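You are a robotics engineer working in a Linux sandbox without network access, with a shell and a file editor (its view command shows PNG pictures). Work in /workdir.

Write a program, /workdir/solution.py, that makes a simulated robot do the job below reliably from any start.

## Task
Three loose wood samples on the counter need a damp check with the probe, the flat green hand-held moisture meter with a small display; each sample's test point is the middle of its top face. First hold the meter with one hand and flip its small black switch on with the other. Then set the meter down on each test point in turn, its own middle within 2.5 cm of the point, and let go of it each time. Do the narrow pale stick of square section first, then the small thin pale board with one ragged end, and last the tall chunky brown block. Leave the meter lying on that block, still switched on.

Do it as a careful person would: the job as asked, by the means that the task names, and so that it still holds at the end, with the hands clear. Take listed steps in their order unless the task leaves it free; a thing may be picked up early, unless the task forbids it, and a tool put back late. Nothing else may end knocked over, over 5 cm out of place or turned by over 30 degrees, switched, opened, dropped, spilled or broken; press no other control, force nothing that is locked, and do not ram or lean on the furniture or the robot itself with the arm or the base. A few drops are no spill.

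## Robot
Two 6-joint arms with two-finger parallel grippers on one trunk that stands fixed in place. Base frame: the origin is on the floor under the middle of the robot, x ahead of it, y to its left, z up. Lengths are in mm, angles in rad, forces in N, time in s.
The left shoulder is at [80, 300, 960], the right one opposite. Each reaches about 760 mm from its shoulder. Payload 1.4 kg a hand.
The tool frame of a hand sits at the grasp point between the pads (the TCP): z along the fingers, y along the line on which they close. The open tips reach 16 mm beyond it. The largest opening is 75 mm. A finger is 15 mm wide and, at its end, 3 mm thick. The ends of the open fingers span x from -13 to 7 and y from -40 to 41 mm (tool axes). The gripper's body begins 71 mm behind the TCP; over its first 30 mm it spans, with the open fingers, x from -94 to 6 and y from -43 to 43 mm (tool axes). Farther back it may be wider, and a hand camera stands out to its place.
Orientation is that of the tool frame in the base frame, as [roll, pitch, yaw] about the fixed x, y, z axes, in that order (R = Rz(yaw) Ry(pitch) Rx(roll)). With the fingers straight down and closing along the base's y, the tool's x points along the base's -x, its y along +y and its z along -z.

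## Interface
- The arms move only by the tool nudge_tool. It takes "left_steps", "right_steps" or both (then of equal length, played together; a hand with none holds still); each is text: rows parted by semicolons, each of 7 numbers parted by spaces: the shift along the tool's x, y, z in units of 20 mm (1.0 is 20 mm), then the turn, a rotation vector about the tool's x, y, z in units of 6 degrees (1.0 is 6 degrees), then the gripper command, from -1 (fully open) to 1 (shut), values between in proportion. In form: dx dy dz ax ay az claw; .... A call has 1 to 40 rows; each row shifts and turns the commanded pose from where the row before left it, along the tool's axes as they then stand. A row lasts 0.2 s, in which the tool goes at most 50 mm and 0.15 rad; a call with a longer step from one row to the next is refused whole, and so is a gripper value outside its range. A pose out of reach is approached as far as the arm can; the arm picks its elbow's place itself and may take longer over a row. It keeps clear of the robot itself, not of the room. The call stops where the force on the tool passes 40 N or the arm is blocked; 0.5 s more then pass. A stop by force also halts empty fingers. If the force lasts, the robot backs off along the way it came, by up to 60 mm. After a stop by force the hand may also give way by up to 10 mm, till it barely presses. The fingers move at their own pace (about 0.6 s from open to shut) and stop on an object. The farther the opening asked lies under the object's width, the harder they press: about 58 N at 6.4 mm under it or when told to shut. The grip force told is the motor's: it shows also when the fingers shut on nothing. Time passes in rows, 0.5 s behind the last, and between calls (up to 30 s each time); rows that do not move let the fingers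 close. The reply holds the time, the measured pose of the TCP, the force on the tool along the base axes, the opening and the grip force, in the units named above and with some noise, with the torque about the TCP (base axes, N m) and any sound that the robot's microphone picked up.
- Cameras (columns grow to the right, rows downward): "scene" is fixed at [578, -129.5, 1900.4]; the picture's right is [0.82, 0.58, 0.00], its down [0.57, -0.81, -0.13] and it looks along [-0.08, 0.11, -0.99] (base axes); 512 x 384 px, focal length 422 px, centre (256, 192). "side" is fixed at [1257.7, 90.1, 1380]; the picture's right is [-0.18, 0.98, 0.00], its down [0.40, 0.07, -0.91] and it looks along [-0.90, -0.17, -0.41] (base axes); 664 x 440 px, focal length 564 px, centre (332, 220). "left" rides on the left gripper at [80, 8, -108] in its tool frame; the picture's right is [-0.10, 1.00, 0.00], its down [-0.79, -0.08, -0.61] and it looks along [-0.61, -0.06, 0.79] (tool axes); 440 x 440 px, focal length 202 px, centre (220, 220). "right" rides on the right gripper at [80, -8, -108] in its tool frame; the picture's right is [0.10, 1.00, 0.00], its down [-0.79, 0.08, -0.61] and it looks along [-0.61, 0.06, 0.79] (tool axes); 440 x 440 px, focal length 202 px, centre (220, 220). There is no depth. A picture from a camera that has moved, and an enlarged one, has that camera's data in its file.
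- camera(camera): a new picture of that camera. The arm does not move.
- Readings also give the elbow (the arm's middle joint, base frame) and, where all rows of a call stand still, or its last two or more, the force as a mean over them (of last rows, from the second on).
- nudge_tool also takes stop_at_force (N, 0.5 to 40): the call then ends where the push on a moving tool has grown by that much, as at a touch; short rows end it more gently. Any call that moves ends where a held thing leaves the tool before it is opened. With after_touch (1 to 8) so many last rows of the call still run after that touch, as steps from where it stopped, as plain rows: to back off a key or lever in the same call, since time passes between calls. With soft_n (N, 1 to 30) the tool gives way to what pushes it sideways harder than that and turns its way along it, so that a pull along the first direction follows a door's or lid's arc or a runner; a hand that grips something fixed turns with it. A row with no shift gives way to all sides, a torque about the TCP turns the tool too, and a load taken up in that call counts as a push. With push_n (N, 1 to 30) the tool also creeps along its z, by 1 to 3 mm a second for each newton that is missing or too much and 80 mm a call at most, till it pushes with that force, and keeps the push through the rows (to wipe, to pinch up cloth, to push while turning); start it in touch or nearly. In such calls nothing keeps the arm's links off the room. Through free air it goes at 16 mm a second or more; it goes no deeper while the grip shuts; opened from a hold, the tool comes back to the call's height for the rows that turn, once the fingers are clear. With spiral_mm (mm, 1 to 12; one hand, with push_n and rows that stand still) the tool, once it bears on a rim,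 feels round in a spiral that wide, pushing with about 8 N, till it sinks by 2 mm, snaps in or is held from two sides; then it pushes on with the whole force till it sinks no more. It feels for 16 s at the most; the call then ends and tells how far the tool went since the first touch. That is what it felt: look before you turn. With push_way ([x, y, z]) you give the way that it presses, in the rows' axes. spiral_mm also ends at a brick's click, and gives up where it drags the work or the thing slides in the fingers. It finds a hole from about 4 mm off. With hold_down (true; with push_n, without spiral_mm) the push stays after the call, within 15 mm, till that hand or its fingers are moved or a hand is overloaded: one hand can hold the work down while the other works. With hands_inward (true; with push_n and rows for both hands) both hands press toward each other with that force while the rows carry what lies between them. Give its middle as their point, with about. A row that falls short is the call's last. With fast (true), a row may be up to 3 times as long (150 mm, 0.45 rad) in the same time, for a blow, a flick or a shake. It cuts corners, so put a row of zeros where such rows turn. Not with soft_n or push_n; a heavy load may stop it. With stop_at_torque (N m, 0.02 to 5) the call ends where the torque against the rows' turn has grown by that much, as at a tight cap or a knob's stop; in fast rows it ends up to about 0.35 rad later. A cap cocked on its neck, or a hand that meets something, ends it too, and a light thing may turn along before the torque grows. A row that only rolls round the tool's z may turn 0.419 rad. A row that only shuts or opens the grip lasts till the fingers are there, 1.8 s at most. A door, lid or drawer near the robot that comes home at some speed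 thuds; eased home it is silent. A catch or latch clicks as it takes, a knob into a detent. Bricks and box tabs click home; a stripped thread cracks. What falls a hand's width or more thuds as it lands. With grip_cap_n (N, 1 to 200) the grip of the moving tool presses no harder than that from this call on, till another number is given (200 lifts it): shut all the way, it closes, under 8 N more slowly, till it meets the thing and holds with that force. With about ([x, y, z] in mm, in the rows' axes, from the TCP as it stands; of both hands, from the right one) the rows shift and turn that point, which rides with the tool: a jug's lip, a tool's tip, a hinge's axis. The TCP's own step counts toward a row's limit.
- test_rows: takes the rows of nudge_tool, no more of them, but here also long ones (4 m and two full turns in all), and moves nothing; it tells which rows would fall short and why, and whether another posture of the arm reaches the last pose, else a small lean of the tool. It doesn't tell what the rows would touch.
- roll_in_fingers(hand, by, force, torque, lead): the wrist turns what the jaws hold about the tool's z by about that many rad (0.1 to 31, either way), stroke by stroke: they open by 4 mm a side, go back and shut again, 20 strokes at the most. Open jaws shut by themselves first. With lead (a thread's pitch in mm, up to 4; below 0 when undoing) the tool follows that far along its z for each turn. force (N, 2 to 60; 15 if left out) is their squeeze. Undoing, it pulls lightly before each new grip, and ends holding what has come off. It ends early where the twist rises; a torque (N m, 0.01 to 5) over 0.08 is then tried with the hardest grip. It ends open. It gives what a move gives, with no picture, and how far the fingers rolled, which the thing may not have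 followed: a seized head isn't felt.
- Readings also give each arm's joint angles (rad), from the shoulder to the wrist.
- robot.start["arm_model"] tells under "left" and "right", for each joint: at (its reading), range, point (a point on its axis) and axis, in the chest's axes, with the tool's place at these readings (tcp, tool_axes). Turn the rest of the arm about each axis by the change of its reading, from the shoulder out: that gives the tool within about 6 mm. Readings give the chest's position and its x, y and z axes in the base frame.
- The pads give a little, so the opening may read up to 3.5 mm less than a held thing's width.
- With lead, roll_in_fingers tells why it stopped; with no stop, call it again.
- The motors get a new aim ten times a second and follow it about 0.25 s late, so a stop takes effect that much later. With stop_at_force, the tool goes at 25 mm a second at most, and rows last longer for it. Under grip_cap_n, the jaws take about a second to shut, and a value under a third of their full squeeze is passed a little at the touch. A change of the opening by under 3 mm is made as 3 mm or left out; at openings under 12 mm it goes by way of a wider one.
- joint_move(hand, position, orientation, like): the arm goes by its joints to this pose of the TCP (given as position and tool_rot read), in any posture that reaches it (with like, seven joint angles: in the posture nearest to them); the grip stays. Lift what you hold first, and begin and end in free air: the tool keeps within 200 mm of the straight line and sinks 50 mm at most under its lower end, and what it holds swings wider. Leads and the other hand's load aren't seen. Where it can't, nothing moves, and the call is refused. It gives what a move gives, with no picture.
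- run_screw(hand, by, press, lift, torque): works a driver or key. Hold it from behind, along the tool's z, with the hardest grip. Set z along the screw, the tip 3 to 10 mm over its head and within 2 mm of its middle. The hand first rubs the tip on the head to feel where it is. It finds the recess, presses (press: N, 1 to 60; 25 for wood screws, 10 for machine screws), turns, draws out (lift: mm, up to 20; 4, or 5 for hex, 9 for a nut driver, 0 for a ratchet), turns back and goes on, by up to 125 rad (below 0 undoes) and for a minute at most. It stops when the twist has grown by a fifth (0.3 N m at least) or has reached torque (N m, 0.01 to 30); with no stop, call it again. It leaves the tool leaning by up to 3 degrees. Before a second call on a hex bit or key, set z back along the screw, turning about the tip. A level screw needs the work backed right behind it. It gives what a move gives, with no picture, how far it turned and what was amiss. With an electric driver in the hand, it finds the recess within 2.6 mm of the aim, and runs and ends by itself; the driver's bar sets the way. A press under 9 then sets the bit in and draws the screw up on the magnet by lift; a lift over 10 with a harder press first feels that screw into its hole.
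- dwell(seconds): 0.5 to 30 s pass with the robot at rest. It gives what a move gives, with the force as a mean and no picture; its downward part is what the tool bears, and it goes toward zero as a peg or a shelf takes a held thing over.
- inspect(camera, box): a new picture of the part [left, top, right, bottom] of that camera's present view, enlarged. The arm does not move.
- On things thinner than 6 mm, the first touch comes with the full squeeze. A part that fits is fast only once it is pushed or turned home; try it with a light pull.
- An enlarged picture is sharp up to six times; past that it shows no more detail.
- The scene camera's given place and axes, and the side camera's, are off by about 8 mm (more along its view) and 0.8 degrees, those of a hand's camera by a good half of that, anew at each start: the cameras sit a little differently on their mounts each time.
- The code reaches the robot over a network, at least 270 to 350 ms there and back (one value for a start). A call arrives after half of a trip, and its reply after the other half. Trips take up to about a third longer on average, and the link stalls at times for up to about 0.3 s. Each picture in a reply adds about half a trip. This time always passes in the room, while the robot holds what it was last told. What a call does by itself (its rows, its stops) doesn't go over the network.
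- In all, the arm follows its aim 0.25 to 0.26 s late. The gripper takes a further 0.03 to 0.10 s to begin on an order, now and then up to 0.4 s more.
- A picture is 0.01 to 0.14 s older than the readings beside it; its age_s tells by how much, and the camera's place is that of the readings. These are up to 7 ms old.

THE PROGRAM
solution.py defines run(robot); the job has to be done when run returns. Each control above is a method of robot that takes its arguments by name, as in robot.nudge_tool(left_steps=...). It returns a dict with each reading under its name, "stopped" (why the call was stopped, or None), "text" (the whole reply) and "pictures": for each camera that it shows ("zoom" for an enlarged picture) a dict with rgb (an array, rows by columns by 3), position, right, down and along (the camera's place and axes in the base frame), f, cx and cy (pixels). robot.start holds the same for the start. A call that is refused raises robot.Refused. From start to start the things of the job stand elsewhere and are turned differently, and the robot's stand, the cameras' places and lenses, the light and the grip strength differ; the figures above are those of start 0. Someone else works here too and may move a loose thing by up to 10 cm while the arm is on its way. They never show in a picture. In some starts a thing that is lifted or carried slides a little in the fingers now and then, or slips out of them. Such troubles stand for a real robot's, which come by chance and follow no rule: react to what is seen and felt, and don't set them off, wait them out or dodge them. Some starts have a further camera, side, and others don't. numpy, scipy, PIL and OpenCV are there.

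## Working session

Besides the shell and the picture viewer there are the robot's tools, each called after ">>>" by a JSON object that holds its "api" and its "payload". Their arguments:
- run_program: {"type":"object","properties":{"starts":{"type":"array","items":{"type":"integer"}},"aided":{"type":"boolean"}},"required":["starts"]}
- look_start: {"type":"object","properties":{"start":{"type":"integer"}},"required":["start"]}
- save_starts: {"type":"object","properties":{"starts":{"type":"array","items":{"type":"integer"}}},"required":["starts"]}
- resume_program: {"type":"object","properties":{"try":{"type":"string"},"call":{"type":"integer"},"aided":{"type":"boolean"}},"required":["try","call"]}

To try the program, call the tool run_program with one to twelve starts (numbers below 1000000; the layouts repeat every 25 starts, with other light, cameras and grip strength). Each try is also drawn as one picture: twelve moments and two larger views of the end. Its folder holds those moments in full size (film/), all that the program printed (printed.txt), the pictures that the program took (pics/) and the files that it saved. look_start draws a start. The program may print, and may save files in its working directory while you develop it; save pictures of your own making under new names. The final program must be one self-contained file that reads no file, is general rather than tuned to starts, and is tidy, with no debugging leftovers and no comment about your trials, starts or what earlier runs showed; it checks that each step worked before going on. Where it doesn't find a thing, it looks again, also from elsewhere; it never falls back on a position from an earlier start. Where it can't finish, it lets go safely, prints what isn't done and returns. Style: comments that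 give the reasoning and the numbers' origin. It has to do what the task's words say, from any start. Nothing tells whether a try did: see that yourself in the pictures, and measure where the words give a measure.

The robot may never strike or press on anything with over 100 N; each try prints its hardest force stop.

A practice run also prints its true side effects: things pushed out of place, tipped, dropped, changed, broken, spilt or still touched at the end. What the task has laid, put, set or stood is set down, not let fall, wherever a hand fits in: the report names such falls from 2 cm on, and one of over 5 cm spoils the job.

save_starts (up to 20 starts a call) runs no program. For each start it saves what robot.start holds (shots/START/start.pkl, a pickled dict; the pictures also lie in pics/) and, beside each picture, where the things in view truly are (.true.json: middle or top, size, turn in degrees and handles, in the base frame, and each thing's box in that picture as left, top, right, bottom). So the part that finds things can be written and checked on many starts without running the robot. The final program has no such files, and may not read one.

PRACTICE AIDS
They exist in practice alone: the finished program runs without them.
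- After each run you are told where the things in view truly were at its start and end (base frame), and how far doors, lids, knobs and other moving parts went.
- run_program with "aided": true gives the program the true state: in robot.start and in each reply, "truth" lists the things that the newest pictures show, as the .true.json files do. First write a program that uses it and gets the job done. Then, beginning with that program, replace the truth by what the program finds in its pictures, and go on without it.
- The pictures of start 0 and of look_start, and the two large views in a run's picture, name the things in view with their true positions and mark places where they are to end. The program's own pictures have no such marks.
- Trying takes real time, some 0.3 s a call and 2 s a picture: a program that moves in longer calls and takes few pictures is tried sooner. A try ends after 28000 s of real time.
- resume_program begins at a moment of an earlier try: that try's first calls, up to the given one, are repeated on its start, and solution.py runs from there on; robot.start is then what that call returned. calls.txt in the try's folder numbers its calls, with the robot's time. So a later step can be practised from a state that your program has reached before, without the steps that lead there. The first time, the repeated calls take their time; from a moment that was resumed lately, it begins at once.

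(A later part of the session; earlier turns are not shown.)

```bash
cd /workdir/dev; cat p4_plan.py
```

```text
# ---------------------------------------------------------------- what stands on the counter
METER_POINTS = block_points((-72, -36, 0, 36, 72), (-26, 0, 26), (0,))
METER_HULL = np.vstack([SHELL, meter_ring(-1, 7), meter_ring(3, 0), block_points((-50, -33), (-5, 5), (36,)),
                        block_points((73,), (-10, 10), (8, 16))])
MIDDLE_X = -4.0
LIT = 0.2
UNDERSIDE = np.array([(x, y, 0.0) for x in range(-68, 55, 2) for y in range(-21, 22, 2)])
CLUTTER_Z = COUNTER_Z + 40
MAP_SHAPE = (300, 560)


def box_gap(points, T, size):
    local = apply(inv(T), points.reshape(-1, 3)) + (0, 0, size[2] / 2)
    return np.linalg.norm(np.maximum(np.abs(local) - np.array(size) / 2, 0), axis=1).reshape(points.shape[:-1])


def at_level(view, T, z):
    """Slide a pose along the camera's line of sight to the height at which the thing must lie."""
    return flat(*view.on_plane(view.project(T[:3, 3]), z), yaw_of(T))


class Counter:
    def __init__(self):
        self.samples, self.meter, self.under, self.lit = {}, None, None, False

    def fit_sample(self, eye, name, guess):
        view = eye([guess[:3, 3]], 105)
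        if self.meter is not None:
            view.hide(apply(self.meter, METER_HULL), 2)
        T, agree = locate(view, guess, box_edges(SIZE[name]), 10, (10, 10, 25, 0.025, 0.025, 0.06))
        return at_level(view, T, guess[2, 3]), agree, shown(view, guess, box_edges(SIZE[name])).mean()

    def has_left(self, eye, name):
        _, agree, in_sight = self.fit_sample(eye, name, self.samples[name])
        return in_sight > 0.4 and agree < 0.4

    def find_sample(self, eye, whole, name):
        known = self.samples.get(name)
        covered = (known is not None and self.meter is not None
                   and box_gap(apply(self.meter, UNDERSIDE), known, SIZE[name]).min() < 3)

        def guesses():
            if known is not None:
                yield known
            if not covered:
                yield from (guess for _, guess in box_candidates(whole, name))

        for guess in guesses():
            T, agree, in_sight = self.fit_sample(eye, name, guess)
            if agree > 0.5 and (in_sight > 0.6 or covered):
                self.samples[name] = T
                return True
        return covered

    def resting(self, T):
        """The pose in which a meter at T's place and heading comes to rest on the counter and the samples."""
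        level = T = flat(*T[:3, 3], yaw_of(T))
        for _ in range(2):
            points = apply(T, UNDERSIDE)
            ground = np.full(len(points), COUNTER_Z)
            for name, top in self.samples.items():
                over = np.all(np.abs(apply(inv(top), points)[:, :2]) < np.array(SIZE[name][:2]) / 2 - 2, axis=1)
                ground[over] = np.maximum(ground[over], top[2, 3])
            plane = np.c_[np.ones(len(points)), UNDERSIDE[:, :2]]
            z, nose_up, left_up = linprog((1, MIDDLE_X, 0), -plane, -ground, bounds=[(0, None), (-0.7, 0.7), (-0.7, 0.7)]).x
            pitch = np.arcsin(nose_up)
            T = (shifted(level, (0, 0, z - level[2, 3])) @ pose(turn=(0, -pitch, 0))
                 @ pose(turn=(np.arcsin(left_up / np.cos(pitch)), 0, 0)))
        return T

    def laid(self, view, T):
        """Slide a fitted meter along the line of sight until it rests on something."""
        top = view.project(apply(T, [(0, 0, 22)])[0])
        for _ in range(3):
            T = self.resting(T)
            seen = apply(T, [(0, 0, 22)])[0]
            T = shifted(T, view.on_plane(top, seen[2]) - seen)
        return T

    def find_meter(self, eye, whole):
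        middle = greenest(whole)
        if middle is None:
            return False
        view = eye([middle[:3, 3]], 105)
        fits = []
        for turn in (0, np.pi):
            guess = middle @ flat(0, 0, 0, turn) @ pose((7, 0, 0))
            for _ in range(2):
                fits.append(locate(view, self.laid(view, guess), meter_edges, 12, (10, 10, 20, 0.08, 0.08, 0.1)))
                guess = fits[-1][0]
        T, agree = max(fits, key=lambda found: found[1])
        if agree < 0.45:
            return False
        self.lit, self.meter = ink(view, T) > LIT, self.laid(view, T)
        level = self.meter[2, 2] > 0.999
        self.under = next((name for name, top in self.samples.items() if level and abs(top[2, 3] - self.meter[2, 3]) < 2), None)
        return True

    def search(self, eye, wanted):
        """Look for the wanted things through this eye; returns those that it did not find."""
        whole = eye()
        return [name for name in wanted
                if not (self.find_meter(eye, whole) if name == "meter" else self.find_sample(eye, whole, name))]

    def map_free_room(self, whole):
        light, red, yellow = cv2.split(against_counter(whole))
        wood = ((np.abs(red) < 0.09) & (yellow > -0.1) & (light > -0.6)).astype(np.uint8)
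        white = (light > 0) & (wood == 0) & (np.abs(red) < 0.2)
        paint = white & (cv2.morphologyEx(white.astype(np.uint8), cv2.MORPH_OPEN, np.ones((15, 15))) == 0)
        if self.meter is not None:
            whole.hide(apply(self.meter, METER_HULL), 6)
        for name, T in self.samples.items():
            whole.hide(apply(T, box_corners(SIZE[name], 10)))
        top = np.zeros(MAP_SHAPE[::-1], np.uint8)
        bare, self.frame = from_above(whole, wood, COUNTER_Z, 0, MAP_SHAPE)
        cv2.fillConvexPoly(top, cv2.convexHull(largest_patch(bare)), 1)
        things = from_above(whole, ((wood == 0) & ~paint & (whole.hidden == 0)).astype(np.uint8), COUNTER_Z + 10, 0, MAP_SHAPE)[0]
        things = cv2.morphologyEx(things & cv2.erode(top, np.ones((15, 15))), cv2.MORPH_OPEN, np.ones((4, 4)))
        self.from_edge = CELL * cv2.distanceTransform(top, cv2.DIST_L2, 5)
        self.from_clutter = CELL * np.minimum(cv2.distanceTransform(1 - things, cv2.DIST_L2, 5), 200)

    def lookup(self, chart, points):
        cells = np.round((points[..., :2] - self.frame[:2, 3]) / CELL).astype(int)
        return chart[np.clip(cells[..., 1], 0, chart.shape[0] - 1), np.clip(cells[..., 0], 0, chart.shape[1] - 1)]

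    def gaps(self, points, but=None):
        gap = np.hypot(self.lookup(self.from_clutter, points), np.maximum(points[..., 2] - CLUTTER_Z, 0)) + 3
        for name, T in self.samples.items():
            if name != but:
                gap = np.minimum(gap, box_gap(points, T, SIZE[name]))
        return gap.min(-1)

    def room(self, points):
        return np.minimum(self.gaps(points), points[..., 2].min(-1) - COUNTER_Z)


def greenest(view):
    """Middle and long axis of the greenest patch within reach."""
    green, frame = from_above(view, np.maximum(view.green, 0), COUNTER_Z + 45, 0, MAP_SHAPE)
    _, peak, _, (column, row) = cv2.minMaxLoc(cv2.GaussianBlur(green, (0, 0), 20 / CELL))
    near = cv2.circle(np.zeros(green.shape, np.uint8), (column, row), int(110 / CELL), 1, -1)
    patch = largest_patch(near & (green > 0.6 * peak))
    if peak < 0.04 or patch is None:
        return None
    (column, row), sides, angle = cv2.minAreaRect(patch)
    return frame @ flat(CELL * column, CELL * row, -22, (angle + 90 * (sides[0] < sides[1])) * DEG)


def largest_patch(mask):
    mask = cv2.morphologyEx(mask.astype(np.uint8), cv2.MORPH_OPEN, np.ones((3, 3)))
    count, labels, stats, _ = cv2.connectedComponentsWithStats(mask)
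    return cv2.findNonZero((labels == 1 + stats[1:, 4].argmax()).astype(np.uint8)) if count > 1 else None


# ---------------------------------------------------------------- planning
def grip_pose(x, tilt):
    return pose((x, 0, 3 + 16 * np.cos(tilt) + 5.7 * np.sin(tilt))) @ tilted(tilt)


GRIP_X, GRIP_TILT = (a.ravel() for a in np.meshgrid([20, 5, -10, -25, -42], np.arange(10, 66, 5) * DEG))
GRIPS = np.array([grip_pose(x, tilt) for x, tilt in zip(GRIP_X, GRIP_TILT)])
GRIP_COST = 3 * (np.minimum(GRIP_X + 5, 0) / 40) ** 2 + 0.3 * (GRIP_TILT - 25 * DEG) ** 2
HOVER = 35.0
STOPOVER = 2.0
HOPELESS = 1000.0


def pinch(room, plenty, least):
    """Cost of a margin: nothing where there is plenty, 4 at the least that will do, rising steeply below."""
    return 4 * (np.maximum(plenty - room, 0) / (plenty - least)) ** 3


def flip_room(x, tilt):
    return np.where(x > -17, 43 + 0.42 * np.minimum(x, 12) - 0.92 * tilt / DEG, 0)


def fit_to_flip(hand):
    grip = inv(hand.held)
    return flip_room(grip[0, 3], np.arctan2(grip[0, 2], -grip[2, 2])) > 9


FLIP_COST = np.where(flip_room(GRIP_X, GRIP_TILT) > 12, pinch(flip_room(GRIP_X, GRIP_TILT), 26, 12), np.inf)


def handling_cost(counter, hand, rests, support, grips):
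    """Cost of standing the meter at each of `rests`, or lifting it from there, with each of `grips`."""
    tools = rests[:, None] @ grips
    reach = np.minimum(hand.slack(tools), hand.slack(shifted(tools, (0, 0, HOVER))))
    cost = np.full(reach.shape, np.inf)
    ok = reach > 3
    points = hand.points(75)
    tips = points[:, 2] > -30
    cost[ok] = (pinch(reach[ok], 35, 6) + pinch(counter.gaps(apply(tools[ok], points[tips]), support), 25, 3)
                + pinch(counter.room(apply(tools[ok], points[~tips])), 32, 10))
    return cost


def rests_on(counter, name):
    top = counter.samples[name]
    rests = np.array([flat(*top[:3, 3], yaw) @ pose((-MIDDLE_X, 0, 0)) for yaw in np.arange(-90, 91, 6) * DEG])
    return rests, pinch(counter.gaps(apply(rests, METER_POINTS), name), 25, 6)


def free_spots(counter):
    spots = np.array([flat(x, y, COUNTER_Z, yaw * DEG) for x in range(390, 660, 22) for y in range(-330, 391, 24)
                      for yaw in range(-60, 61, 20)])
    cost = pinch(counter.gaps(apply(spots, METER_POINTS)), 40, 16) + pinch(counter.lookup(counter.from_edge, spots[:, :3, 3]), 95, 52)
    return spots[cost < 6], cost[cost < 6]


class Route:
    """Costs of doing the remaining steps, with stops on the bare counter to change the grip or the hand."""

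    def __init__(self, counter, hands, steps):
        self.counter, self.step = counter, steps[0]
        self.spots, spot_cost = free_spots(counter)
        at_spots = {h: handling_cost(counter, h, self.spots, None, GRIPS) for h in hands}
        self.to_go = {h: np.zeros(len(GRIPS)) for h in hands}

        def onward(lift):
            return np.min([(lift[h] + GRIP_COST + self.to_go[h]).min(1, initial=HOPELESS) for h in hands], 0)

        for step in reversed(steps):
            if step in SIZE:
                self.rests, cost = rests_on(counter, step)
                at_rests = {h: handling_cost(counter, h, self.rests, step, GRIPS) for h in hands}
                self.from_rest = cost + (onward(at_rests) if step != steps[-1] else 0)
                direct = {h: (at_rests[h] + self.from_rest[:, None]).min(0) for h in hands}
            else:
                direct = {h: FLIP_COST + self.to_go[h] for h in hands}
            self.direct = self.to_go = direct
            for _ in range(3):
                self.from_spot = STOPOVER + spot_cost + onward(at_spots)
                self.to_go = {h: np.minimum(direct[h], (at_spots[h] + self.from_spot[:, None]).min(0, initial=np.inf))
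                              for h in hands}

    def pick(self, hand, failed):
        lift = handling_cost(self.counter, hand, self.counter.meter[None], self.counter.under, GRIPS)[0]
        cost = lift + GRIP_COST + np.minimum(self.to_go[hand], HOPELESS)
        for grip in (grip for who, grip in failed if who is hand):
            cost[(GRIP_X == GRIP_X[grip]) & (np.abs(GRIP_TILT - GRIP_TILT[grip]) < 12 * DEG)] += STOPOVER
        return cost.min(), cost.argmin()

    def destination(self, hand, direct):
        """Where the meter that this hand holds goes next: its pose there and the sample under it."""
        options = [(self.spots, self.from_spot, None)]
        if direct and self.step in SIZE:
            options.append((self.rests, self.from_rest, self.step))
        best = np.inf, None, None
        for rests, onward, support in options:
            costs = handling_cost(self.counter, hand, rests, support, inv(hand.held)[None])[:, 0] + onward
            for cost, T in zip(costs, rests):
                best = min(best, (cost + effort(hand.tool @ hand.held, T), T, support), key=lambda option: option[0])
        if best[1] is None:
            raise Trouble("there is no place within reach to set the meter down")
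        return best[1:]


def from_arm(hand, tool, T):
    """How far T lies, seen from above, from the line between the shoulder and the tool."""
    return np.linalg.norm(np.linspace(BASE[hand.name], tool[:3, 3], 20)[:, :2] - T[:2, 3], axis=1).min()


def effort(a, b):
    return np.linalg.norm((a - b)[:2, 3]) / 1000 + 0.2 * (yaw_of(inv(a) @ b)) ** 2


PUSH_POINT = np.array([5.6, 0, 5])


def poke(holder, x, y, z):
    """Pose of the other hand, in the meter's frame, with the leading corner of its shut fingers at x, y, z."""
    s = holder.side
    from_rear = np.clip(16 - 0.35 * inv(holder.held)[0, 3], 9, 20) * DEG
    return (pose((x, s * y, z), (-s * 102 * DEG, 0, 0)) @ pose(turn=(0, from_rear, 0)) @ pose(-PUSH_POINT))


STAND_OFF = (-80, -85, 62)
LEVER = (-50.5, 5, 31)


def flip_station(counter, holder, other):
    stations = np.array([flat(x, y, z, -holder.side * yaw * DEG) for x in range(400, 661, 20) for y in range(-200, 201, 25)
                         for z in (945, 970, 1000, 1025) for yaw in range(0, 61, 12)])
    cost = pinch(counter.lookup(counter.from_edge, stations[:, :3, 3]), 100, 45) + (stations[:, 2, 3] - 945) / 80
    cost += 0.2 * pinch(counter.gaps(apply(stations, METER_POINTS) * (1, 1, 0) + (0, 0, COUNTER_Z)), 20, 0)
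    cost += pinch(counter.room(apply(stations, METER_POINTS)), 40, 22)
    for hand, T in ((holder, inv(holder.held)), (other, poke(holder, -35, 5, 31)), (other, poke(holder, *STAND_OFF))):
        cost += pinch(hand.slack(stations @ T), 35, 10) + pinch(counter.room(apply(stations @ T, hand.points(54 * (hand is holder)))), 45, 22)
    cost += [effort(holder.tool @ holder.held, T) for T in stations]
    return stations[cost.argmin()]
```

```bash
cd /workdir/dev; cat p5_job.py
```

```text
# ---------------------------------------------------------------- the job
STEPS = ("switch", "stick", "board", "block")
LOOSE = (12, 12, 12, 0.06, 0.06, 0.06)
SLOPING = (12, 12, 12, 0.2, 0.2, 0.08)
ROUNDS = 30


class Job:
    def __init__(self, robot):
        self.link = Link(robot)
        self.hands = [Hand(self.link, name) for name in HANDS]
        self.counter = Counter()
        self.steps = list(STEPS)
        self.doubted = set()
        self.laid_on, self.setbacks, self.failed_grips = None, 0, []

    @property
    def holder(self):
        return next((hand for hand in self.hands if hand.held is not None), None)

    def other(self, hand):
        return self.hands[hand is self.hands[0]]

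    # ------------------------------------------------------------ moving about
    def room(self, hand, path):
        points = hand.points()
        if hand.held is not None:
            points = np.vstack([points, apply(hand.held, METER_POINTS)])
        points = apply(np.array(path), points)
        room = self.counter.room(points)
        if self.counter.meter is not None:
            room = np.minimum(room, box_gap(points, self.counter.meter @ pose((0, 0, 34)), (146, 54, 34)).min(-1))
        return room

    def raised(self, hand, T, level):
        T = shifted(T, (0, 0, max(level - T[2, 3], 0)))
        inward = (BASE[hand.name] - T[:3, 3]) * (1, 1, 0)
        options = [shifted(T, inward * share) for share in np.arange(0, 0.3, 0.005)]
        return next((T for T in options if hand.slack(T) > 8), T)

    def rise(self, hand, by):
        hand.move(self.raised(hand, hand.tool, hand.tool[2, 3] + by), 6)

    def travel(self, hand, goal):
        start, best = hand.tool, (np.inf, None)
        for level in (0, 980, 1005, 1030, 1055, 1080, 1110):
            stops = [start] + [self.raised(hand, T, level) for T in (start, goal) if T[2, 3] < level] + [goal]
            path = [T for a, b in zip(stops, stops[1:]) for T in hand.arc(a, b, 16)]
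            room = self.room(hand, [start] + path)
            places = np.array([start] + path)[:, :3, 3]
            from_ends = [room[k] + 0.2 * np.linalg.norm(places - places[k], axis=1) - 3 for k in (0, -1)]
            lack = (np.minimum(28, np.minimum(*from_ends)) - room).max()
            if lack < best[0] - 1:
                best = lack, path
            if lack <= 0:
                break
        hand.follow(hand.joints(best[1]))

    def park(self, hand):
        goal = pose((290, hand.side * 360, 1100), (0, 0, hand.side * 0.2)) @ tilted(55 * DEG)
        if np.linalg.norm((hand.tool - goal)[:3, 3]) > 60:
            if np.linalg.norm((hand.tool - self.other(hand).tool)[:3, 3]) < 170 and hand.tool[2, 2] > -0.4:
                hand.move(shifted(hand.tool @ pose((-15, 0, -70)), (0, 0, 25)), 8)
            if hand.tool[2, 3] < 1030:
                self.rise(hand, 1040 - hand.tool[2, 3])
            if self.counter.samples:
                self.travel(hand, goal)
            else:
                hand.follow(hand.joints(hand.arc(hand.tool, goal, 20)))
        if hand.claw > -1:
            hand.jaws(75)

    def wake(self, hand):
        hand.move(shifted(hand.tool, (0, 0, 100)), 20)
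        x = hand.tool[0, 3] + 10
        for y, tilt in ((310, 20), (250, 10), (340, 30)):
            hand.follow(hand.joints(hand.arc(hand.tool, pose((x, hand.side * y, 1040)) @ tilted(tilt * DEG), 20)))
            if hand.calibrate():
                break

    # ------------------------------------------------------------ looking from above
    def scene(self, points=None, margin=0):
        view = self.link.look("scene", None, points, margin)
        for hand in self.hands:
            hand.cover_from_afar(view)
        return view

    def survey(self):
        self.counter.meter = self.counter.under = None
        missing = self.counter.search(self.scene, ["meter", *SIZE])
        for hand in self.hands:
            for y in (250, 60):
                if missing:
                    hand.follow(hand.joints(hand.arc(hand.tool, pose((480, hand.side * y, 1130)) @ tilted(50 * DEG), 20)))
                    missing = self.counter.search(hand.look, missing)
            self.park(hand)
        if missing:
            raise Trouble("not in sight: the " + ", the ".join(missing))
        self.counter.map_free_room(self.scene())

    def look_out(self, hand):
        missing = self.counter.search(self.scene, [name for name in SIZE if name in self.doubted])
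        been = [self.counter.samples[name] for name in missing]
        for _ in range(3):
            if missing:
                spots = [shifted(T, (0, 0, 105)) @ inv(hand.held) for T in free_spots(self.counter)[0]]
                spots = [T for T in spots if hand.slack(T) > 10] or [hand.tool]
                self.rise(hand, max(spots[0][2, 3] - hand.tool[2, 3], 0))
                been.append(max(spots, key=lambda T: min(from_arm(hand, T, B) for B in been)))
                self.travel(hand, been[-1])
                missing = self.counter.search(self.scene, missing)
        if missing:
            raise Trouble("not in sight: the " + ", the ".join(missing))

    def watch(self):
        for name in SIZE:
            if name not in self.doubted and name != self.counter.under and self.counter.has_left(self.scene, name):
                self.doubted.add(name)
                raise Trouble("the %s is not where it was" % name)

    # ------------------------------------------------------------ looking with the hands
    def sight_meter(self, hand, meter, span):
        view = hand.look(apply(meter, SHELL), 12 + span)
        if self.holder:
            self.holder.cover(view)
        seen, agree = locate(view, meter, meter_edges, span, LOOSE)
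        if span > 40 and (agree < 0.62 or meter[2, 2] < 0.99):
            level = flat(*meter[:3, 3], yaw_of(meter))
            for roll, pitch in [(0, 0), (0, 15), (0, -15), (0, 30), (0, -30), (22, 0), (-22, 0), (45, 0), (-45, 0)]:
                guess = level @ pose(turn=(roll * DEG, pitch * DEG, 0))
                seen, agree = max((seen, agree), locate(view, guess, meter_edges, span, SLOPING), key=lambda found: found[1])
        limit = (25 if hand.placed else 35) + 12 * self.setbacks
        if agree < (0.5 if span > 10 else 0.4) or np.linalg.norm((seen - meter)[:2, 3]) > limit:
            raise Trouble("the meter is not where it was")
        meter = hand.take_bearing(meter, seen)
        if not self.other(hand).placed:
            self.other(hand).shift = hand.shift.copy()
        return meter

    def check_hold(self, hand):
        if not 38 < hand.width < 58:
            raise Trouble("the meter is not in the hand")
        meter = hand.tool @ hand.held
        view = hand.look(apply(meter, SHELL), 15)
        seen, agree = locate(view, meter, meter_edges, 0, LOOSE)
        if agree < 0.55:
            swings = [hand.tool @ pose(turn=(0, a * DEG, 0)) @ hand.held for a in (0, -12, 12, -25, 25)]
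            slid = max((locate(view, T, meter_edges, 15, LOOSE) for T in swings), key=lambda found: found[1])
            if slid[1] > agree + 0.08:
                seen, agree = slid
        if agree < 0.36:
            raise Trouble("the meter has turned in the hand")
        hand.held = inv(hand.tool) @ seen
        return ink(view, seen) > LIT

    def sample_view(self, hand, tool, view):
        view.T, view.hidden[:] = tool @ hand.mount, 0
        for part in (finger_points(hand.width, 1), finger_points(hand.width, -1), apply(hand.held, METER_HULL)):
            view.hide(apply(tool, part), 1.5)
        return view

    def sight_sample(self, hand, name, rest):
        top, edges = self.counter.samples[name], box_edges(SIZE[name])
        view = View(self.link.lenses[hand.name])
        options = []
        for offset in block_points((-20, 20, 55), (-105, -70, 0, 70, 105), (45, 80)):
            tool = rest @ pose(offset) @ inv(hand.held)
            if hand.slack(tool) > 6 and self.room(hand, [tool])[0] > 24:
                merit = np.sqrt(shown(self.sample_view(hand, tool, view), top, edges)).sum()
                edge = self.counter.lookup(self.counter.from_edge, (tool @ hand.held)[:3, 3])
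                options.append((merit - np.linalg.norm(offset) / 70 - np.linalg.norm((tool - hand.tool)[:3, 3]) / 200 - pinch(edge, 70, 25), tool))
        for _ in range(2):
            if options:
                tool = max(options, key=lambda option: option[0])[1]
                options = [option for option in options if np.linalg.norm((option[1] - tool)[:3, 3]) > 60]
                self.travel(hand, tool)
                self.check_hold(hand)
                self.watch()
                view = self.sample_view(hand, hand.tool, hand.look(apply(top, box_corners(SIZE[name])), 25))
                seen, agree = locate(view, top, edges, 30, (8, 8, 10, 0.03, 0.03, 0.03))
                if agree > 0.5:
                    hand.take_bearing(top, seen)
                    return
        if name not in self.doubted:
            self.doubted.add(name)
            raise Trouble("the hand's camera does not find the " + name)

    # ------------------------------------------------------------ the steps
    def fetch(self):
        route = Route(self.counter, self.hands, self.steps)
        hand = min(self.hands, key=lambda h: route.pick(h, self.failed_grips)[0])
        meter, (cost, grip) = self.counter.meter, route.pick(hand, self.failed_grips)
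        if cost == np.inf:
            raise Trouble("the meter is out of reach")
        above = [self.raised(hand, meter @ pose((-20, 0, 0)) @ GRIPS[grip], meter[2, 3] + z) for z in (95, 115, 135, 155)]
        self.travel(hand, next((T for T in above if self.room(hand, [T])[0] > 35), above[-1]))
        meter = self.sight_meter(hand, meter, 45)
        self.watch()
        cost, grip = Route(self.counter, self.hands, self.steps).pick(hand, self.failed_grips)
        if cost == np.inf:
            raise Trouble("the meter is out of the %s hand's reach" % hand.name)
        self.travel(hand, meter @ pose((0, 0, HOVER)) @ GRIPS[grip])
        meter = self.sight_meter(hand, meter, 15)
        self.failed_grips.append((hand, grip))
        for height in (HOVER, 14, 0):
            hand.settle(meter @ pose((0, 0, height)) @ GRIPS[grip], 2.5 if height else 1.5, 6, 3)
            meter = self.sight_meter(hand, meter, 8)
        hand.settle(meter @ GRIPS[grip], 1.5, 6, 2)
        miss = np.abs((inv(meter) @ hand.tool - GRIPS[grip])[:3, 3])
        if np.any(miss > (10, 7, 6)):
            raise Trouble("the fingers did not get down beside the meter")
        hand.held, self.counter.meter, self.counter.under = inv(hand.tool) @ meter, None, None
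        hand.jaws(0)
        self.check_hold(hand)
        self.rise(hand, HOVER + 5)
        self.check_hold(hand)
        self.failed_grips.pop()

    def press(self, holder, other):
        meter = holder.tool @ holder.held
        lever = apply(meter, [LEVER])[0]
        way = meter[:3, :3] @ (1, 0, -0.2)
        per_newton = {holder: holder.wound(-way, lever), other: other.wound(way, lever)}
        base = {hand: joints_for(hand.name, hand.aim)[0] for hand in per_newton}
        clicks, force = self.link.clicks, 0

        def ramp(to):
            forces = np.linspace(force, to, 2 + int(abs(to - force) / 0.7))[1:]
            drive({hand: [tool_at(hand.name, base[hand] + f * per_newton[hand]) for f in forces] for hand in base})
            return to

        while force < 32 and self.link.clicks == clicks and holder.width > 38:
            force = ramp(force + 2)
            meter = holder.tool @ holder.held
            view = other.look(apply(meter, SHELL), 15)
            holder.cover(view)
            seen, agree = locate(view, meter, meter_edges, 8, LOOSE)
            x, y, z = apply(inv(seen) @ other.tool, [PUSH_POINT])[0]
            if agree < 0.4 or x > LEVER[0] + 12 or holder.side * y < -4 or z > 36:
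                break
        ramp(0)
        return self.link.clicks > clicks

    def flip(self, holder, other):
        self.travel(holder, flip_station(self.counter, holder, other) @ inv(holder.held))
        self.check_hold(holder)
        meter = holder.tool @ holder.held
        other.jaws(0)
        self.travel(other, self.raised(other, meter @ poke(holder, *STAND_OFF) @ pose((0, 0, -40)), 1040))
        self.watch()
        other.move(meter @ poke(holder, *STAND_OFF), 10)
        for _ in range(3):
            self.check_hold(holder)
            meter = self.sight_meter(other, holder.tool @ holder.held, 35)
            for place in ((-66, -38, 42), (-61, 5, 36), (-56, 5, 31.5)):
                other.settle(meter @ poke(holder, *place), 1.5, 6)
                meter = self.sight_meter(other, meter, 6)
            other.move(meter @ poke(holder, *LEVER), 3)
            clicked = self.press(holder, other)
            meter = holder.tool @ holder.held
            other.move(other.tool @ pose((-6, 0, -40)), 6)
            other.move(meter @ poke(holder, *STAND_OFF), 10)
            if self.check_hold(holder) or clicked:
                return self.park(other)
        raise Trouble("the switch did not go over")

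    def touch_down(self, hand, place, lowest):
        start, asked, sank = hand.tool[2, 3], 0.0, 4.0
        while asked - (start - hand.tool[2, 3]) < 9:
            before = hand.tool[:3, 3]
            if before[2] < lowest:
                raise Trouble("there is nothing under the meter")
            step = np.r_[np.clip(place - before, -3, 3)[:2] * 0.6 * (sank > 2.5), -4]
            hand.command([shifted(hand.aim, step / 2), shifted(hand.aim, step)])
            asked, sank = asked + 4, before[2] - hand.tool[2, 3]
        hand.command([shifted(hand.aim, (0, 0, 8))])

    def release(self, hand):
        self.counter.meter, hand.held = hand.tool @ hand.held, None
        hand.jaws(75)
        self.rise(hand, HOVER + 10)

    def deliver(self, hand):
        rest, support = Route(self.counter, self.hands, self.steps).destination(hand, True)
        self.watch()
        if support:
            self.sight_sample(hand, support, rest)
        self.travel(hand, rest @ pose((0, 0, HOVER)) @ inv(hand.held))
        self.watch()
        self.check_hold(hand)
        hand.settle(rest @ pose((0, 0, 14)) @ inv(hand.held), 1.5, 6)
        self.check_hold(hand)
        goal = rest @ inv(hand.held)
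        hand.move(shifted(goal, (0, 0, 7)), 4)
        self.touch_down(hand, goal[:3, 3], goal[2, 3] - (13 if support else 30))
        self.release(hand)
        self.laid_on = support

    def put_aside(self, hand):
        rest, _ = Route(self.counter, self.hands, self.steps).destination(hand, False)
        self.travel(hand, rest @ pose((0, 0, HOVER + 20)) @ inv(hand.held))
        self.touch_down(hand, hand.tool[:3, 3], COUNTER_Z - 15)
        self.release(hand)

    def take_stock(self):
        counter, laid_on, self.laid_on = self.counter, self.laid_on, None
        if not counter.lit:
            self.steps = list(STEPS)
        elif self.steps[0] == "switch":
            self.steps.pop(0)
        elif laid_on and laid_on == counter.under:
            if np.linalg.norm((counter.meter @ pose((MIDDLE_X, 0, 0)) - counter.samples[laid_on])[:2, 3]) < 14:
                self.steps.pop(0)

    def clear_hands(self):
        for hand in self.hands:
            if hand.width < 4:
                hand.held = None
            if hand.held is None:
                self.park(hand)

    def round(self):
        self.clear_hands()
        if self.holder and self.setbacks >= 3:
            return self.put_aside(self.holder)
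        if self.holder:
            self.look_out(self.holder)
            self.check_hold(self.holder)
        else:
            self.survey()
            self.take_stock()
            if not self.steps:
                return
            self.fetch()
        hand = self.holder
        if self.steps[0] == "switch" and fit_to_flip(hand):
            self.flip(hand, self.other(hand))
            self.steps.pop(0)
        self.deliver(hand)
        self.doubted.clear()

    def let_go(self):
        self.clear_hands()
        if self.holder:
            try:
                self.put_aside(self.holder)
            except Trouble:
                self.touch_down(self.holder, self.holder.tool[:3, 3], COUNTER_Z - 15)
                self.release(self.holder)
            self.clear_hands()

    def attempt(self, step, *arguments):
        try:
            step(*arguments)
            return True
        except (Trouble, self.link.robot.Refused) as trouble:
            print("Setback:", trouble)
            return False

    def work(self):
        for hand in self.hands:
            self.attempt(self.wake, hand)
        for _ in range(ROUNDS):
            self.setbacks = 0 if self.attempt(self.round) else self.setbacks + 1
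            if not self.steps:
                return print("Done: the meter is on, has lain on the stick and the board, and lies on the block.")
            if self.setbacks > 5:
                break
        self.attempt(self.let_go)
        print("Not done:", ", ".join("switching the meter on" if step == "switch" else "testing the " + step for step in self.steps))


def run(robot):
    Job(robot).work()
```

```bash
cd /workdir/dev; cat t_faint.py; echo ------; cat wrap.py; echo -----; cat dbg.py; echo -----; cat lib.py; echo ----; cat rep.sh; echo ----; nproc
```

```text
exec(open('t_loc.py').read().split('for name,fn')[0])
import lib
from scipy.linalg import eigh
def mk(w):
  def agreement(view, T, edges):
    within = max(1.5, 0.7 * view.per_mm(T))
    steps = find_steps(view, T, edges, 5 * within)
    if not steps: return 0.0
    points, normals, seen, strength = steps
    miss = ((seen - view.project(apply(T, points))) * normals).sum(1)
    hit=strength * (np.abs(miss) < within)
    worst=eigh(normals.T@(normals*hit[:,None]),normals.T@normals+3*np.eye(2),eigvals_only=True)[0]
    return (1-w)*hit.sum() / (len(miss) + 10)+w*worst
  return agreement
rng=np.random.default_rng(0)
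cs=[(view_of(p,f),f,p['cam']=='scene') for d,i,p,f,good in cases if good or f['agree']>.5]
cs=cs+cs[::2]+[c for c in cs if not c[2]]
offs=[(rng.uniform(0,6.28),rng.uniform(35,60)) for c in cs]
for lib.FAINT,w in ((0.14,0),(0.14,.6),(0.14,1)):
    R={}; lib.agreement=mk(w)
    for k,((v,f,sc),(a,r)) in enumerate(zip(cs,offs)):
        db=(10,10,25,.025,.025,.06) if sc else f['doubt']
        if k<57: R.setdefault((sc,'good'),[]).append(locate(v,f['guess'],edges_of(f['kind']),f['span'],db)[1])
        r+=0 if sc else 40
        T,ag=locate(v,shifted(f['guess'],(r*np.cos(a),r*np.sin(a),0)),edges_of(f['kind']),f['span'],db)
        if np.linalg.norm(v.project(T[:3,3])-v.project(f['T'][:3,3]))>8*v.per_mm(T): R.setdefault((sc,'bad'),[]).append(ag)
    print(lib.FAINT,w)
    for k,v in R.items(): print('   ',k,len(v),np.sort(v)[:5] if k[1]=='good' else np.sort(v)[::-1][:9],np.mean(v).round(2))
------


# ================================================================ development wrapper (not in the final file)
import traceback, os
LOG=open('log.txt','w'); PICS=[]; TR={}; NOW=[0]
def log(*a): print(f'{NOW[0]:6.1f}',*a,file=LOG,flush=True)
_print=print
_call=Link.call
def call(self,control,**k):
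    r=_call(self,control,**k); NOW[0]=r.get('time_s',NOW[0])
    for t in r.get('truth') or []: TR[t['name']]=t
    snd={a:b for a,b in r.items() if 'sound' in a or 'heard' in a or 'reach' in a}
    if snd or r.get('stopped'): log('   !!',snd,r.get('stopped'))
    return r
Link.call=call
_drive=drive
MOVES=[]
def drive(aims):
    try: return _drive(aims)
    finally:
        for h in aims:
            r=h.link.reading; MOVES.append(dict(t=NOW[0],hand=h.name,aim=h.aim,read=h.read(),F=r[h.name+'_ft_force'],M=r[h.name+'_moment'],n=len(aims[h]),went=h.went))
            if VERBOSE: log('     ',h.name[0],len(aims[h]),'at',h.tool[:3,3].round(1),'lag',(h.aim-h.read())[:3,3].round(1),'F',r[h.name+'_ft_force'],'w',h.width)
_look=Link.look
def look(self,camera,T=None,points=None,margin=0):
    v=_look(self,camera,T,points,margin); v.n=len(PICS); v.cam=camera
    PICS.append(dict(cam=camera,jpg=cv2.imencode('.png',v.rgb)[1],f=v.f,centre=v.centre,T=v.T.copy(),truth=dict(TR),t=NOW[0],fits=[]))
    if 'meter switch' in TR and VERBOSE: log('      pic',v.n,camera,'switch',TR['meter switch'].get('now'))
    return v
Link.look=look
_locate=locate
def locate(view,guess,edges,span,doubt):
    T,a=_locate(view,guess,edges,span,doubt); kind={meter_edges:'meter',finger_edges:'tips'}.get(edges,'box')
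    if kind=='box': kind=[n for n in SIZE for c in edges.__closure__ if np.shape(c.cell_contents)==(3,) and np.allclose(c.cell_contents+1,SIZE[n])][0]
    PICS[view.n]['fits'].append(dict(kind=kind,guess=guess,T=T,agree=a,span=span,doubt=doubt,viewT=view.T.copy(),hidden=cv2.imencode('.png',view.hidden)[1]))
    import sys
    f=sys._getframe(1); extra=''
    if f.f_code.co_name=='press': extra=f"FORCE {f.f_locals['force']} pt {apply(inv(T)@f.f_locals['other'].tool,[PUSH_POINT])[0].round(1)} sw {TR.get('meter switch',{}).get('now')}"
    log(f'   fit {view.n} {view.cam} {kind} {a:.2f}',six(inv(guess)@T),extra)
    return T,a
def traced(cls,name,after=None):
    f=getattr(cls,name)
    def g(self,*a,**k):
        log(name,*[x.name if isinstance(x,Hand) else (six(x) if np.ndim(x)==2 else x) for x in a])
        r=f(self,*a,**k)
        if after: after(self,*a)
        return r
    setattr(cls,name,g)
def rel():
    tr=list(TR.values()); M=true_pose(tr,'meter')
    if M is None: return ''
    n=min((n for n in SIZE if true_pose(tr,n) is not None),key=lambda n:np.linalg.norm((true_pose(tr,n)-M)[:2,3])); d=(inv(M)@true_pose(tr,n))[:3,3]
    return f"{n} at {d.round(0)} tilt {TR['moisture meter']['tilt']} sw {TR.get('meter switch',{}).get('now')}"
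def surveyed(j):
    tr=list(TR.values()); c=j.counter
    if tr: log('  err',*[f'{n} {(T-true_pose(tr,n))[:3,3].round(0)}' for n,T in {**c.samples,'meter':c.meter}.items() if true_pose(tr,n) is not None])
    log('  under',c.under,'slope',six(c.meter)[3:5],'lit',c.lit,'|',rel())
    if c.under: SUM.append(c.under+' '+(rel() or str((inv(c.meter)@c.samples[c.under])[:2,3].round(0))))
SUM=[]
traced(Job,'survey',surveyed)
traced(Job,'fetch',lambda j: log('  held',j.holder.name,six(inv(j.holder.held)),'skew',six(j.holder.skew)[3:],'shift',j.holder.shift.round(1),'w',j.holder.width))
for n in ('flip','deliver','sight_sample','look_out','press','put_aside'): traced(Job,n)
traced(Job,'touch_down',lambda j,h,pl,low: log('  down',(h.tool[2,3]-low-13).round(1),six(h.tool@h.held)))
_ink=ink
def ink(view,T):
    v=_ink(view,T); log('   ink',view.n,view.cam,round(v,3),TR.get('meter switch',{}).get('now')); return v
_fs=Counter.fit_sample
def fs(self,eye,name,guess):
    r=_fs(self,eye,name,guess); tr=list(TR.values()); P=true_pose(tr,name) if tr else None
    log('     sample',name,'agree %.2f shown %.2f'%r[1:],'' if P is None else 'off %.0f'%np.linalg.norm((P-guess)[:2,3])); return r
Counter.fit_sample=fs
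_pick=Route.pick
def rp(self,hand,failed):
    c,g=_pick(self,hand,failed); log('   route',hand.name,round(c,1),GRIP_X[g],round(GRIP_TILT[g]/DEG)); return c,g
Route.pick=rp
_wound=Hand.wound
def print(*a,**k):
    _print(*a,**k)
    if 'file' not in k: log('PRINT',*a)
_run=run
def run(robot):
    try: _run(robot)
    except Exception: log(traceback.format_exc()); _print(traceback.format_exc()[-400:])
    finally: pickle.dump(PICS,open('pics.pkl','wb')); pickle.dump(MOVES,open('moves.pkl','wb')); _print('; '.join(SUM))
-----
import pickle, glob, time
def draw(view, T, edges, k=2, text=''):
    im = cv2.resize(view.rgb[:, :, ::-1].copy(), None, fx=k, fy=k, interpolation=cv2.INTER_CUBIC)
    m=cv2.resize(view.hidden, im.shape[1::-1]) > 0; im[m, 0] = np.maximum(im[m,0],110)
    for points, normals, _ in edges(view, T):
        for u in view.project(apply(T, points)):
            if abs(u).max()<5000: cv2.circle(im, tuple(int(round((x + .5) * k - .5)) for x in u), 1, (0, 0, 255), -1)
    cv2.putText(im,text,(4,16),0,.55,(255,0,255),2)
    return im
def tile(ims,cols,w,name='t.png',h=None):
    ims=[cv2.resize(i,(w,h or int(w*ims[0].shape[0]/ims[0].shape[1])),interpolation=cv2.INTER_AREA) for i in ims]
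    while len(ims)%cols: ims.append(0*ims[0])
    cv2.imwrite(name,np.vstack([np.hstack(ims[i:i+cols]) for i in range(0,len(ims),cols)]))
TRUE={'stick':'pale offcut','board':'rough trim block','block':'oak block','meter':'moisture meter'}
def true_pose(tr,name):
    t=[t for t in tr if t['name']==TRUE[name]]
    if not t: return None
    t=t[0]
    if name=='meter': return flat(*t['centre'][:2], t['centre'][2] - 12, (t['yaw'] + 90) * DEG)
    return flat(*t['centre'][:2],t['foot_top_z'][1],t['yaw']*DEG)
def six(D): return np.r_[D[:3,3],rotvec(D)/DEG].round(1)
np.set_printoptions(suppress=True,linewidth=200,precision=2)
def scatter(x,y,text='',n=260):
    im=np.full((n,n,3),255,np.uint8); x=np.asarray(x,float); y=np.asarray(y,float); sx=abs(x).max()*1.1+1e-9; sy=abs(y).max()*1.1+1e-9
    cv2.line(im,(0,n//2),(n,n//2),(200,200,200)); cv2.line(im,(n//2,0),(n//2,n),(200,200,200)); cv2.rectangle(im,(0,0),(n-1,n-1),(0,0,0))
    for a,b in zip(x,y): cv2.circle(im,(int(n/2*(1+a/sx)),int(n/2*(1-b/sy))),2,(200,0,0),-1)
    cv2.putText(im,f'{text} x{sx:.3g} y{sy:.3g}',(4,14),0,.45,(0,0,200),1); return im
-----
import glob as _g, os as _o
_d=_o.path.dirname(_o.path.abspath(__file__))
for _f in sorted(_g.glob(_d+'/p[0-9]_*.py'))+[_d+'/dbg.py']: exec(compile(open(_f).read(),_f,'exec'))
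----
#!/bin/bash
# brief report of a batch: rep.sh 013
for d in /workdir/runs/$1_start*; do L=$d/log.txt
echo "== $(basename $d) fetches $(grep -c ' fetch' $L) press $(grep -c ' press' $L) F $(grep FORCE $L | tail -1 | sed 's/.*FORCE//') down $(grep ' down ' $L | awk '{printf "%s ",$3}') minfit $(grep -E 'fit [0-9]+ (left|right) (stick|board|block)' $L | awk '{printf "%s ",$6}')"
grep -E "slope \[.*[1-9].*\] lit|Error" $L | cut -c1-130
done
----
2
```

```bash
cd /workdir/dev; head -40 ../runs/013_start1/log.txt | cut -c1-150; cat t_loc.py; cat t_find.py; cat t_m.py; cat v.py; ls ../runs ../shots
```

```text
   3.7    fit 0 left tips 0.84 [-4.6 -1.5 -2.6 -0.1 -0.   0.1] 
   8.1    fit 1 right tips 0.85 [-5.4 -0.6  4.6 -0.1 -0.1  0.1] 
  13.9 survey
  13.9    fit 3 scene meter 0.33 [-5.5  0.7  3.8 -0.5  0.   4.7] 
  13.9    fit 3 scene meter 0.37 [ 0.3 -2.1 -4.6 -0.3 -2.1  1. ] 
  13.9    fit 3 scene meter 0.93 [ 4.6  4.2 -7.7 -1.   0.1 -0.2] 
  13.9    fit 3 scene meter 0.93 [ 1.8  2.9 -8.4 -0.9  0.  -0. ] 
  13.9    ink 3 scene 0.0 -0.0
  13.9    fit 4 scene stick 0.43 [ 2.1 -4.4 -3.6 -0.2 -0.1  2.6] 
  13.9      sample stick agree 0.43 shown 1.00 off 3
  13.9    fit 5 scene stick 0.25 [ 1.1  4.2 -6.9 -0.  -0.  -1.5] 
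  13.9      sample stick agree 0.25 shown 1.00 off 400
  13.9    fit 6 scene stick 0.29 [-7.2 -0.8 -2.3 -0.1  0.  -0.5] 
  13.9      sample stick agree 0.29 shown 1.00 off 39
  13.9    fit 7 scene board 0.82 [  2.4  -6.6 -22.9   0.1  -0.   -1.1] 
  13.9      sample board agree 0.82 shown 1.00 off 7
  13.9    fit 8 scene block 0.65 [-3.1 -2.5  0.6 -0.4 -0.   0.4] 
  13.9      sample block agree 0.65 shown 1.00 off 15
  23.1    fit 10 left stick 0.78 [ 3.7 -5.4 -2.9 -0.   0.2 -0.3] 
  23.1      sample stick agree 0.78 shown 1.00 off 14
  23.1 Traceback (most recent call last):
  File "solution.py", line 1325, in run
    try: _run(robot)
         ~~~~^^^^^^^
  File "solution.py", line 1215, in run
    Job(robot).work()
    ~~~~~~~~~~~~~~~^^
  File "solution.py", line 1205, in work
    self.setbacks = 0 if self.attempt(self.round) else self.setbacks + 1
                         ~~~~~~~~~~~~^^^^^^^^^^^^
  File "solution.py", line 1195, in attempt
    step(*arguments)
    ~~~~^^^^^^^^^^^^
  File "solution.py", line 1171, in round
    self.survey()
    ~~~~~~~~~~~^^
  File "solution.py", line 1288, in g
    r=f(self,*a,**k)
  File "solution.py", line 937, in survey
    self.park(hand)
from v import *
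import sys
def loc2(view, guess, edges, span, doubt):
    best=None; T0=guess
    ray = guess[:3, 3] - view.T[:3, 3]
    f=lambda starts: max((fit(view, T, edges, guess, doubt) for T in starts), key=lambda found: found[1])
    best=f([T for k in (-0.06, 0, 0.06) for T in search(view, shifted(guess, k * ray), edges, span)])
    again=f([T for k in (-0.06,-0.03, 0, 0.03,0.06) for T in search(view, shifted(best[0], k * ray), edges, 12,1)])
    return max(best,again,key=lambda found: found[1])
cases=[]
for d in sorted(glob.glob('/workdir/runs/01[23]_start*')):
    P=pickle.load(open(d+'/pics.pkl','rb')); seen=set()
    for i,p in enumerate(P):
        for f in p['fits']:
            if f['kind'] in SIZE:
                Tt=true_pose(list(p['truth'].values()),f['kind']); good=Tt is not None and np.linalg.norm((Tt-f['guess'])[:2,3])<32
                key=(f['kind'],p['cam'],good,i if not good or p['cam']!='scene' else 0)
                if key not in seen: seen.add(key); cases.append((d[-11:],i,p,f,good))
for name,fn,zs in (('old',locate,1),('old z2',locate,2),('new',loc2,1),('new z2',loc2,2)):
    R={}; t=time.time()
    for d,i,p,f,good in cases:
        db=np.array(f['doubt'],float); db[2]*=zs
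        T,a=fn(view_of(p,f),f['guess'],edges_of(f['kind']),f['span'],db); R.setdefault((p['cam']=='scene',good),[]).append(a)
    print(name,round((time.time()-t)/len(cases),2))
    for k,v in R.items(): print('   ',k,len(v),np.sort(v)[:6],np.mean(v).round(3))
from v import *
import sys
# replay find_meter on logged scene zooms
for run in sys.argv[1:]:
    P=load(run)
    for i,p in enumerate(P):
        if p['cam']=='scene' and p['fits'] and p['fits'][0]['kind']=='meter':
            tr=list(p['truth'].values()); c=Counter(); M=true_pose(tr,'meter')
            off=None
            for q in P[i+1:i+4]:
                for f in q['fits']:
                    if f['kind'] in SIZE: v=view_of(q,f); c.samples[f['kind']]=at_level(v,f['T'],900+SIZE[f['kind']][2])
            t=time.time(); ok=c.find_meter(lambda *a: view_of(p),view_of(P[i-1]))
            print(run,i,ok,c.under,c.lit,six(inv(M)@c.meter) if ok else '',round(time.time()-t,1))
exec(open('t_faint.py').read().split('rng=')[0])
R=[]
for d in sorted(glob.glob('/workdir/runs/01[23]_start*')):
    P=pickle.load(open(d+'/pics.pkl','rb'))
    for i,p in enumerate(P):
        fs=[f for f in p['fits'] if f['kind'] in('meter','tips')]
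        if fs:
            f=max(fs,key=lambda f:f['agree']); v=view_of(p,f)
            if f['agree']>.3: R.append((f['agree'],mk(.65)(v,f['T'],edges_of(f['kind'])),f['kind']=='tips',p['cam']=='scene',f['span']))
R=np.array(R)
for n,m in (('tips',R[:,2]>0),('scene',R[:,3]>0),('hold',(R[:,2:].sum(1)==0)),('sight',(R[:,2:4].sum(1)==0)&(R[:,4]>0))):
    print(n,m.sum(),np.sort(R[m,0])[:6],np.sort(R[m,1])[:8],R[m,:2].mean(0))
import sys
from lib import *
def load(run): return pickle.load(open(sorted(glob.glob(f'/workdir/runs/{run}*/pics.pkl'),key=len)[0],'rb'))
def view_of(p,fit=None):
    rgb=cv2.imdecode(p['jpg'],1)
    v=View(dict(rgb=rgb,f=p['f'],cx=p['centre'][0]+.5,cy=p['centre'][1]+.5),p['T'] if fit is None else fit['viewT'])
    if fit is not None: v.hidden=cv2.imdecode(fit['hidden'],0)
    return v
def edges_of(kind): return {'meter':meter_edges,'tips':finger_edges}.get(kind) or box_edges(SIZE[kind])
def show(run,ids,cols=4,w=400,fits=True,name='t.png'):
    P=load(run); ims=[]
    for i in ids:
        p=P[i]; sw=p['truth'].get('meter switch',{}).get('now','')
        if p['fits'] and fits:
            f=max(p['fits'],key=lambda f:f['agree']); ims.append(draw(view_of(p,f),f['T'],edges_of(f['kind']),1,f"{i} {p['cam']} {f['kind']} {f['agree']:.2f} {sw}"))
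        else: ims.append(draw(view_of(p),np.eye(4),lambda v,T:[],1,f"{i} {p['cam']} {sw}"))
    tile(ims,cols,w,name,w)
if __name__=='__main__':
    ids=[]
    for a in sys.argv[2].split(','):
        if '-' in a: ids+=list(range(int(a.split('-')[0]),int(a.split('-')[1])+1))
        else: ids.append(int(a))
    show(sys.argv[1],ids,int(sys.argv[3]) if len(sys.argv)>3 else 4,int(sys.argv[4]) if len(sys.argv)>4 else 400,len(sys.argv)<=5)
../runs:
003_start0
004_start0
005_start2
006_start1
006_start10
006_start11
006_start12
006_start13
006_start3
006_start4
006_start5
006_start6
006_start7
006_start8
006_start9
007_start6
008_start2
008_start6
009_start6
010_start6
011_start6
012_start0
012_start2
012_start6
013_start1
013_start13
013_start3
013_start4
013_start5
013_start7
013_start8
013_start9

../shots:
0
1
10
11
12
13
14
15
16
17
18
19
2
20
21
22
23
24
3
4
5
6
7
8
9
```

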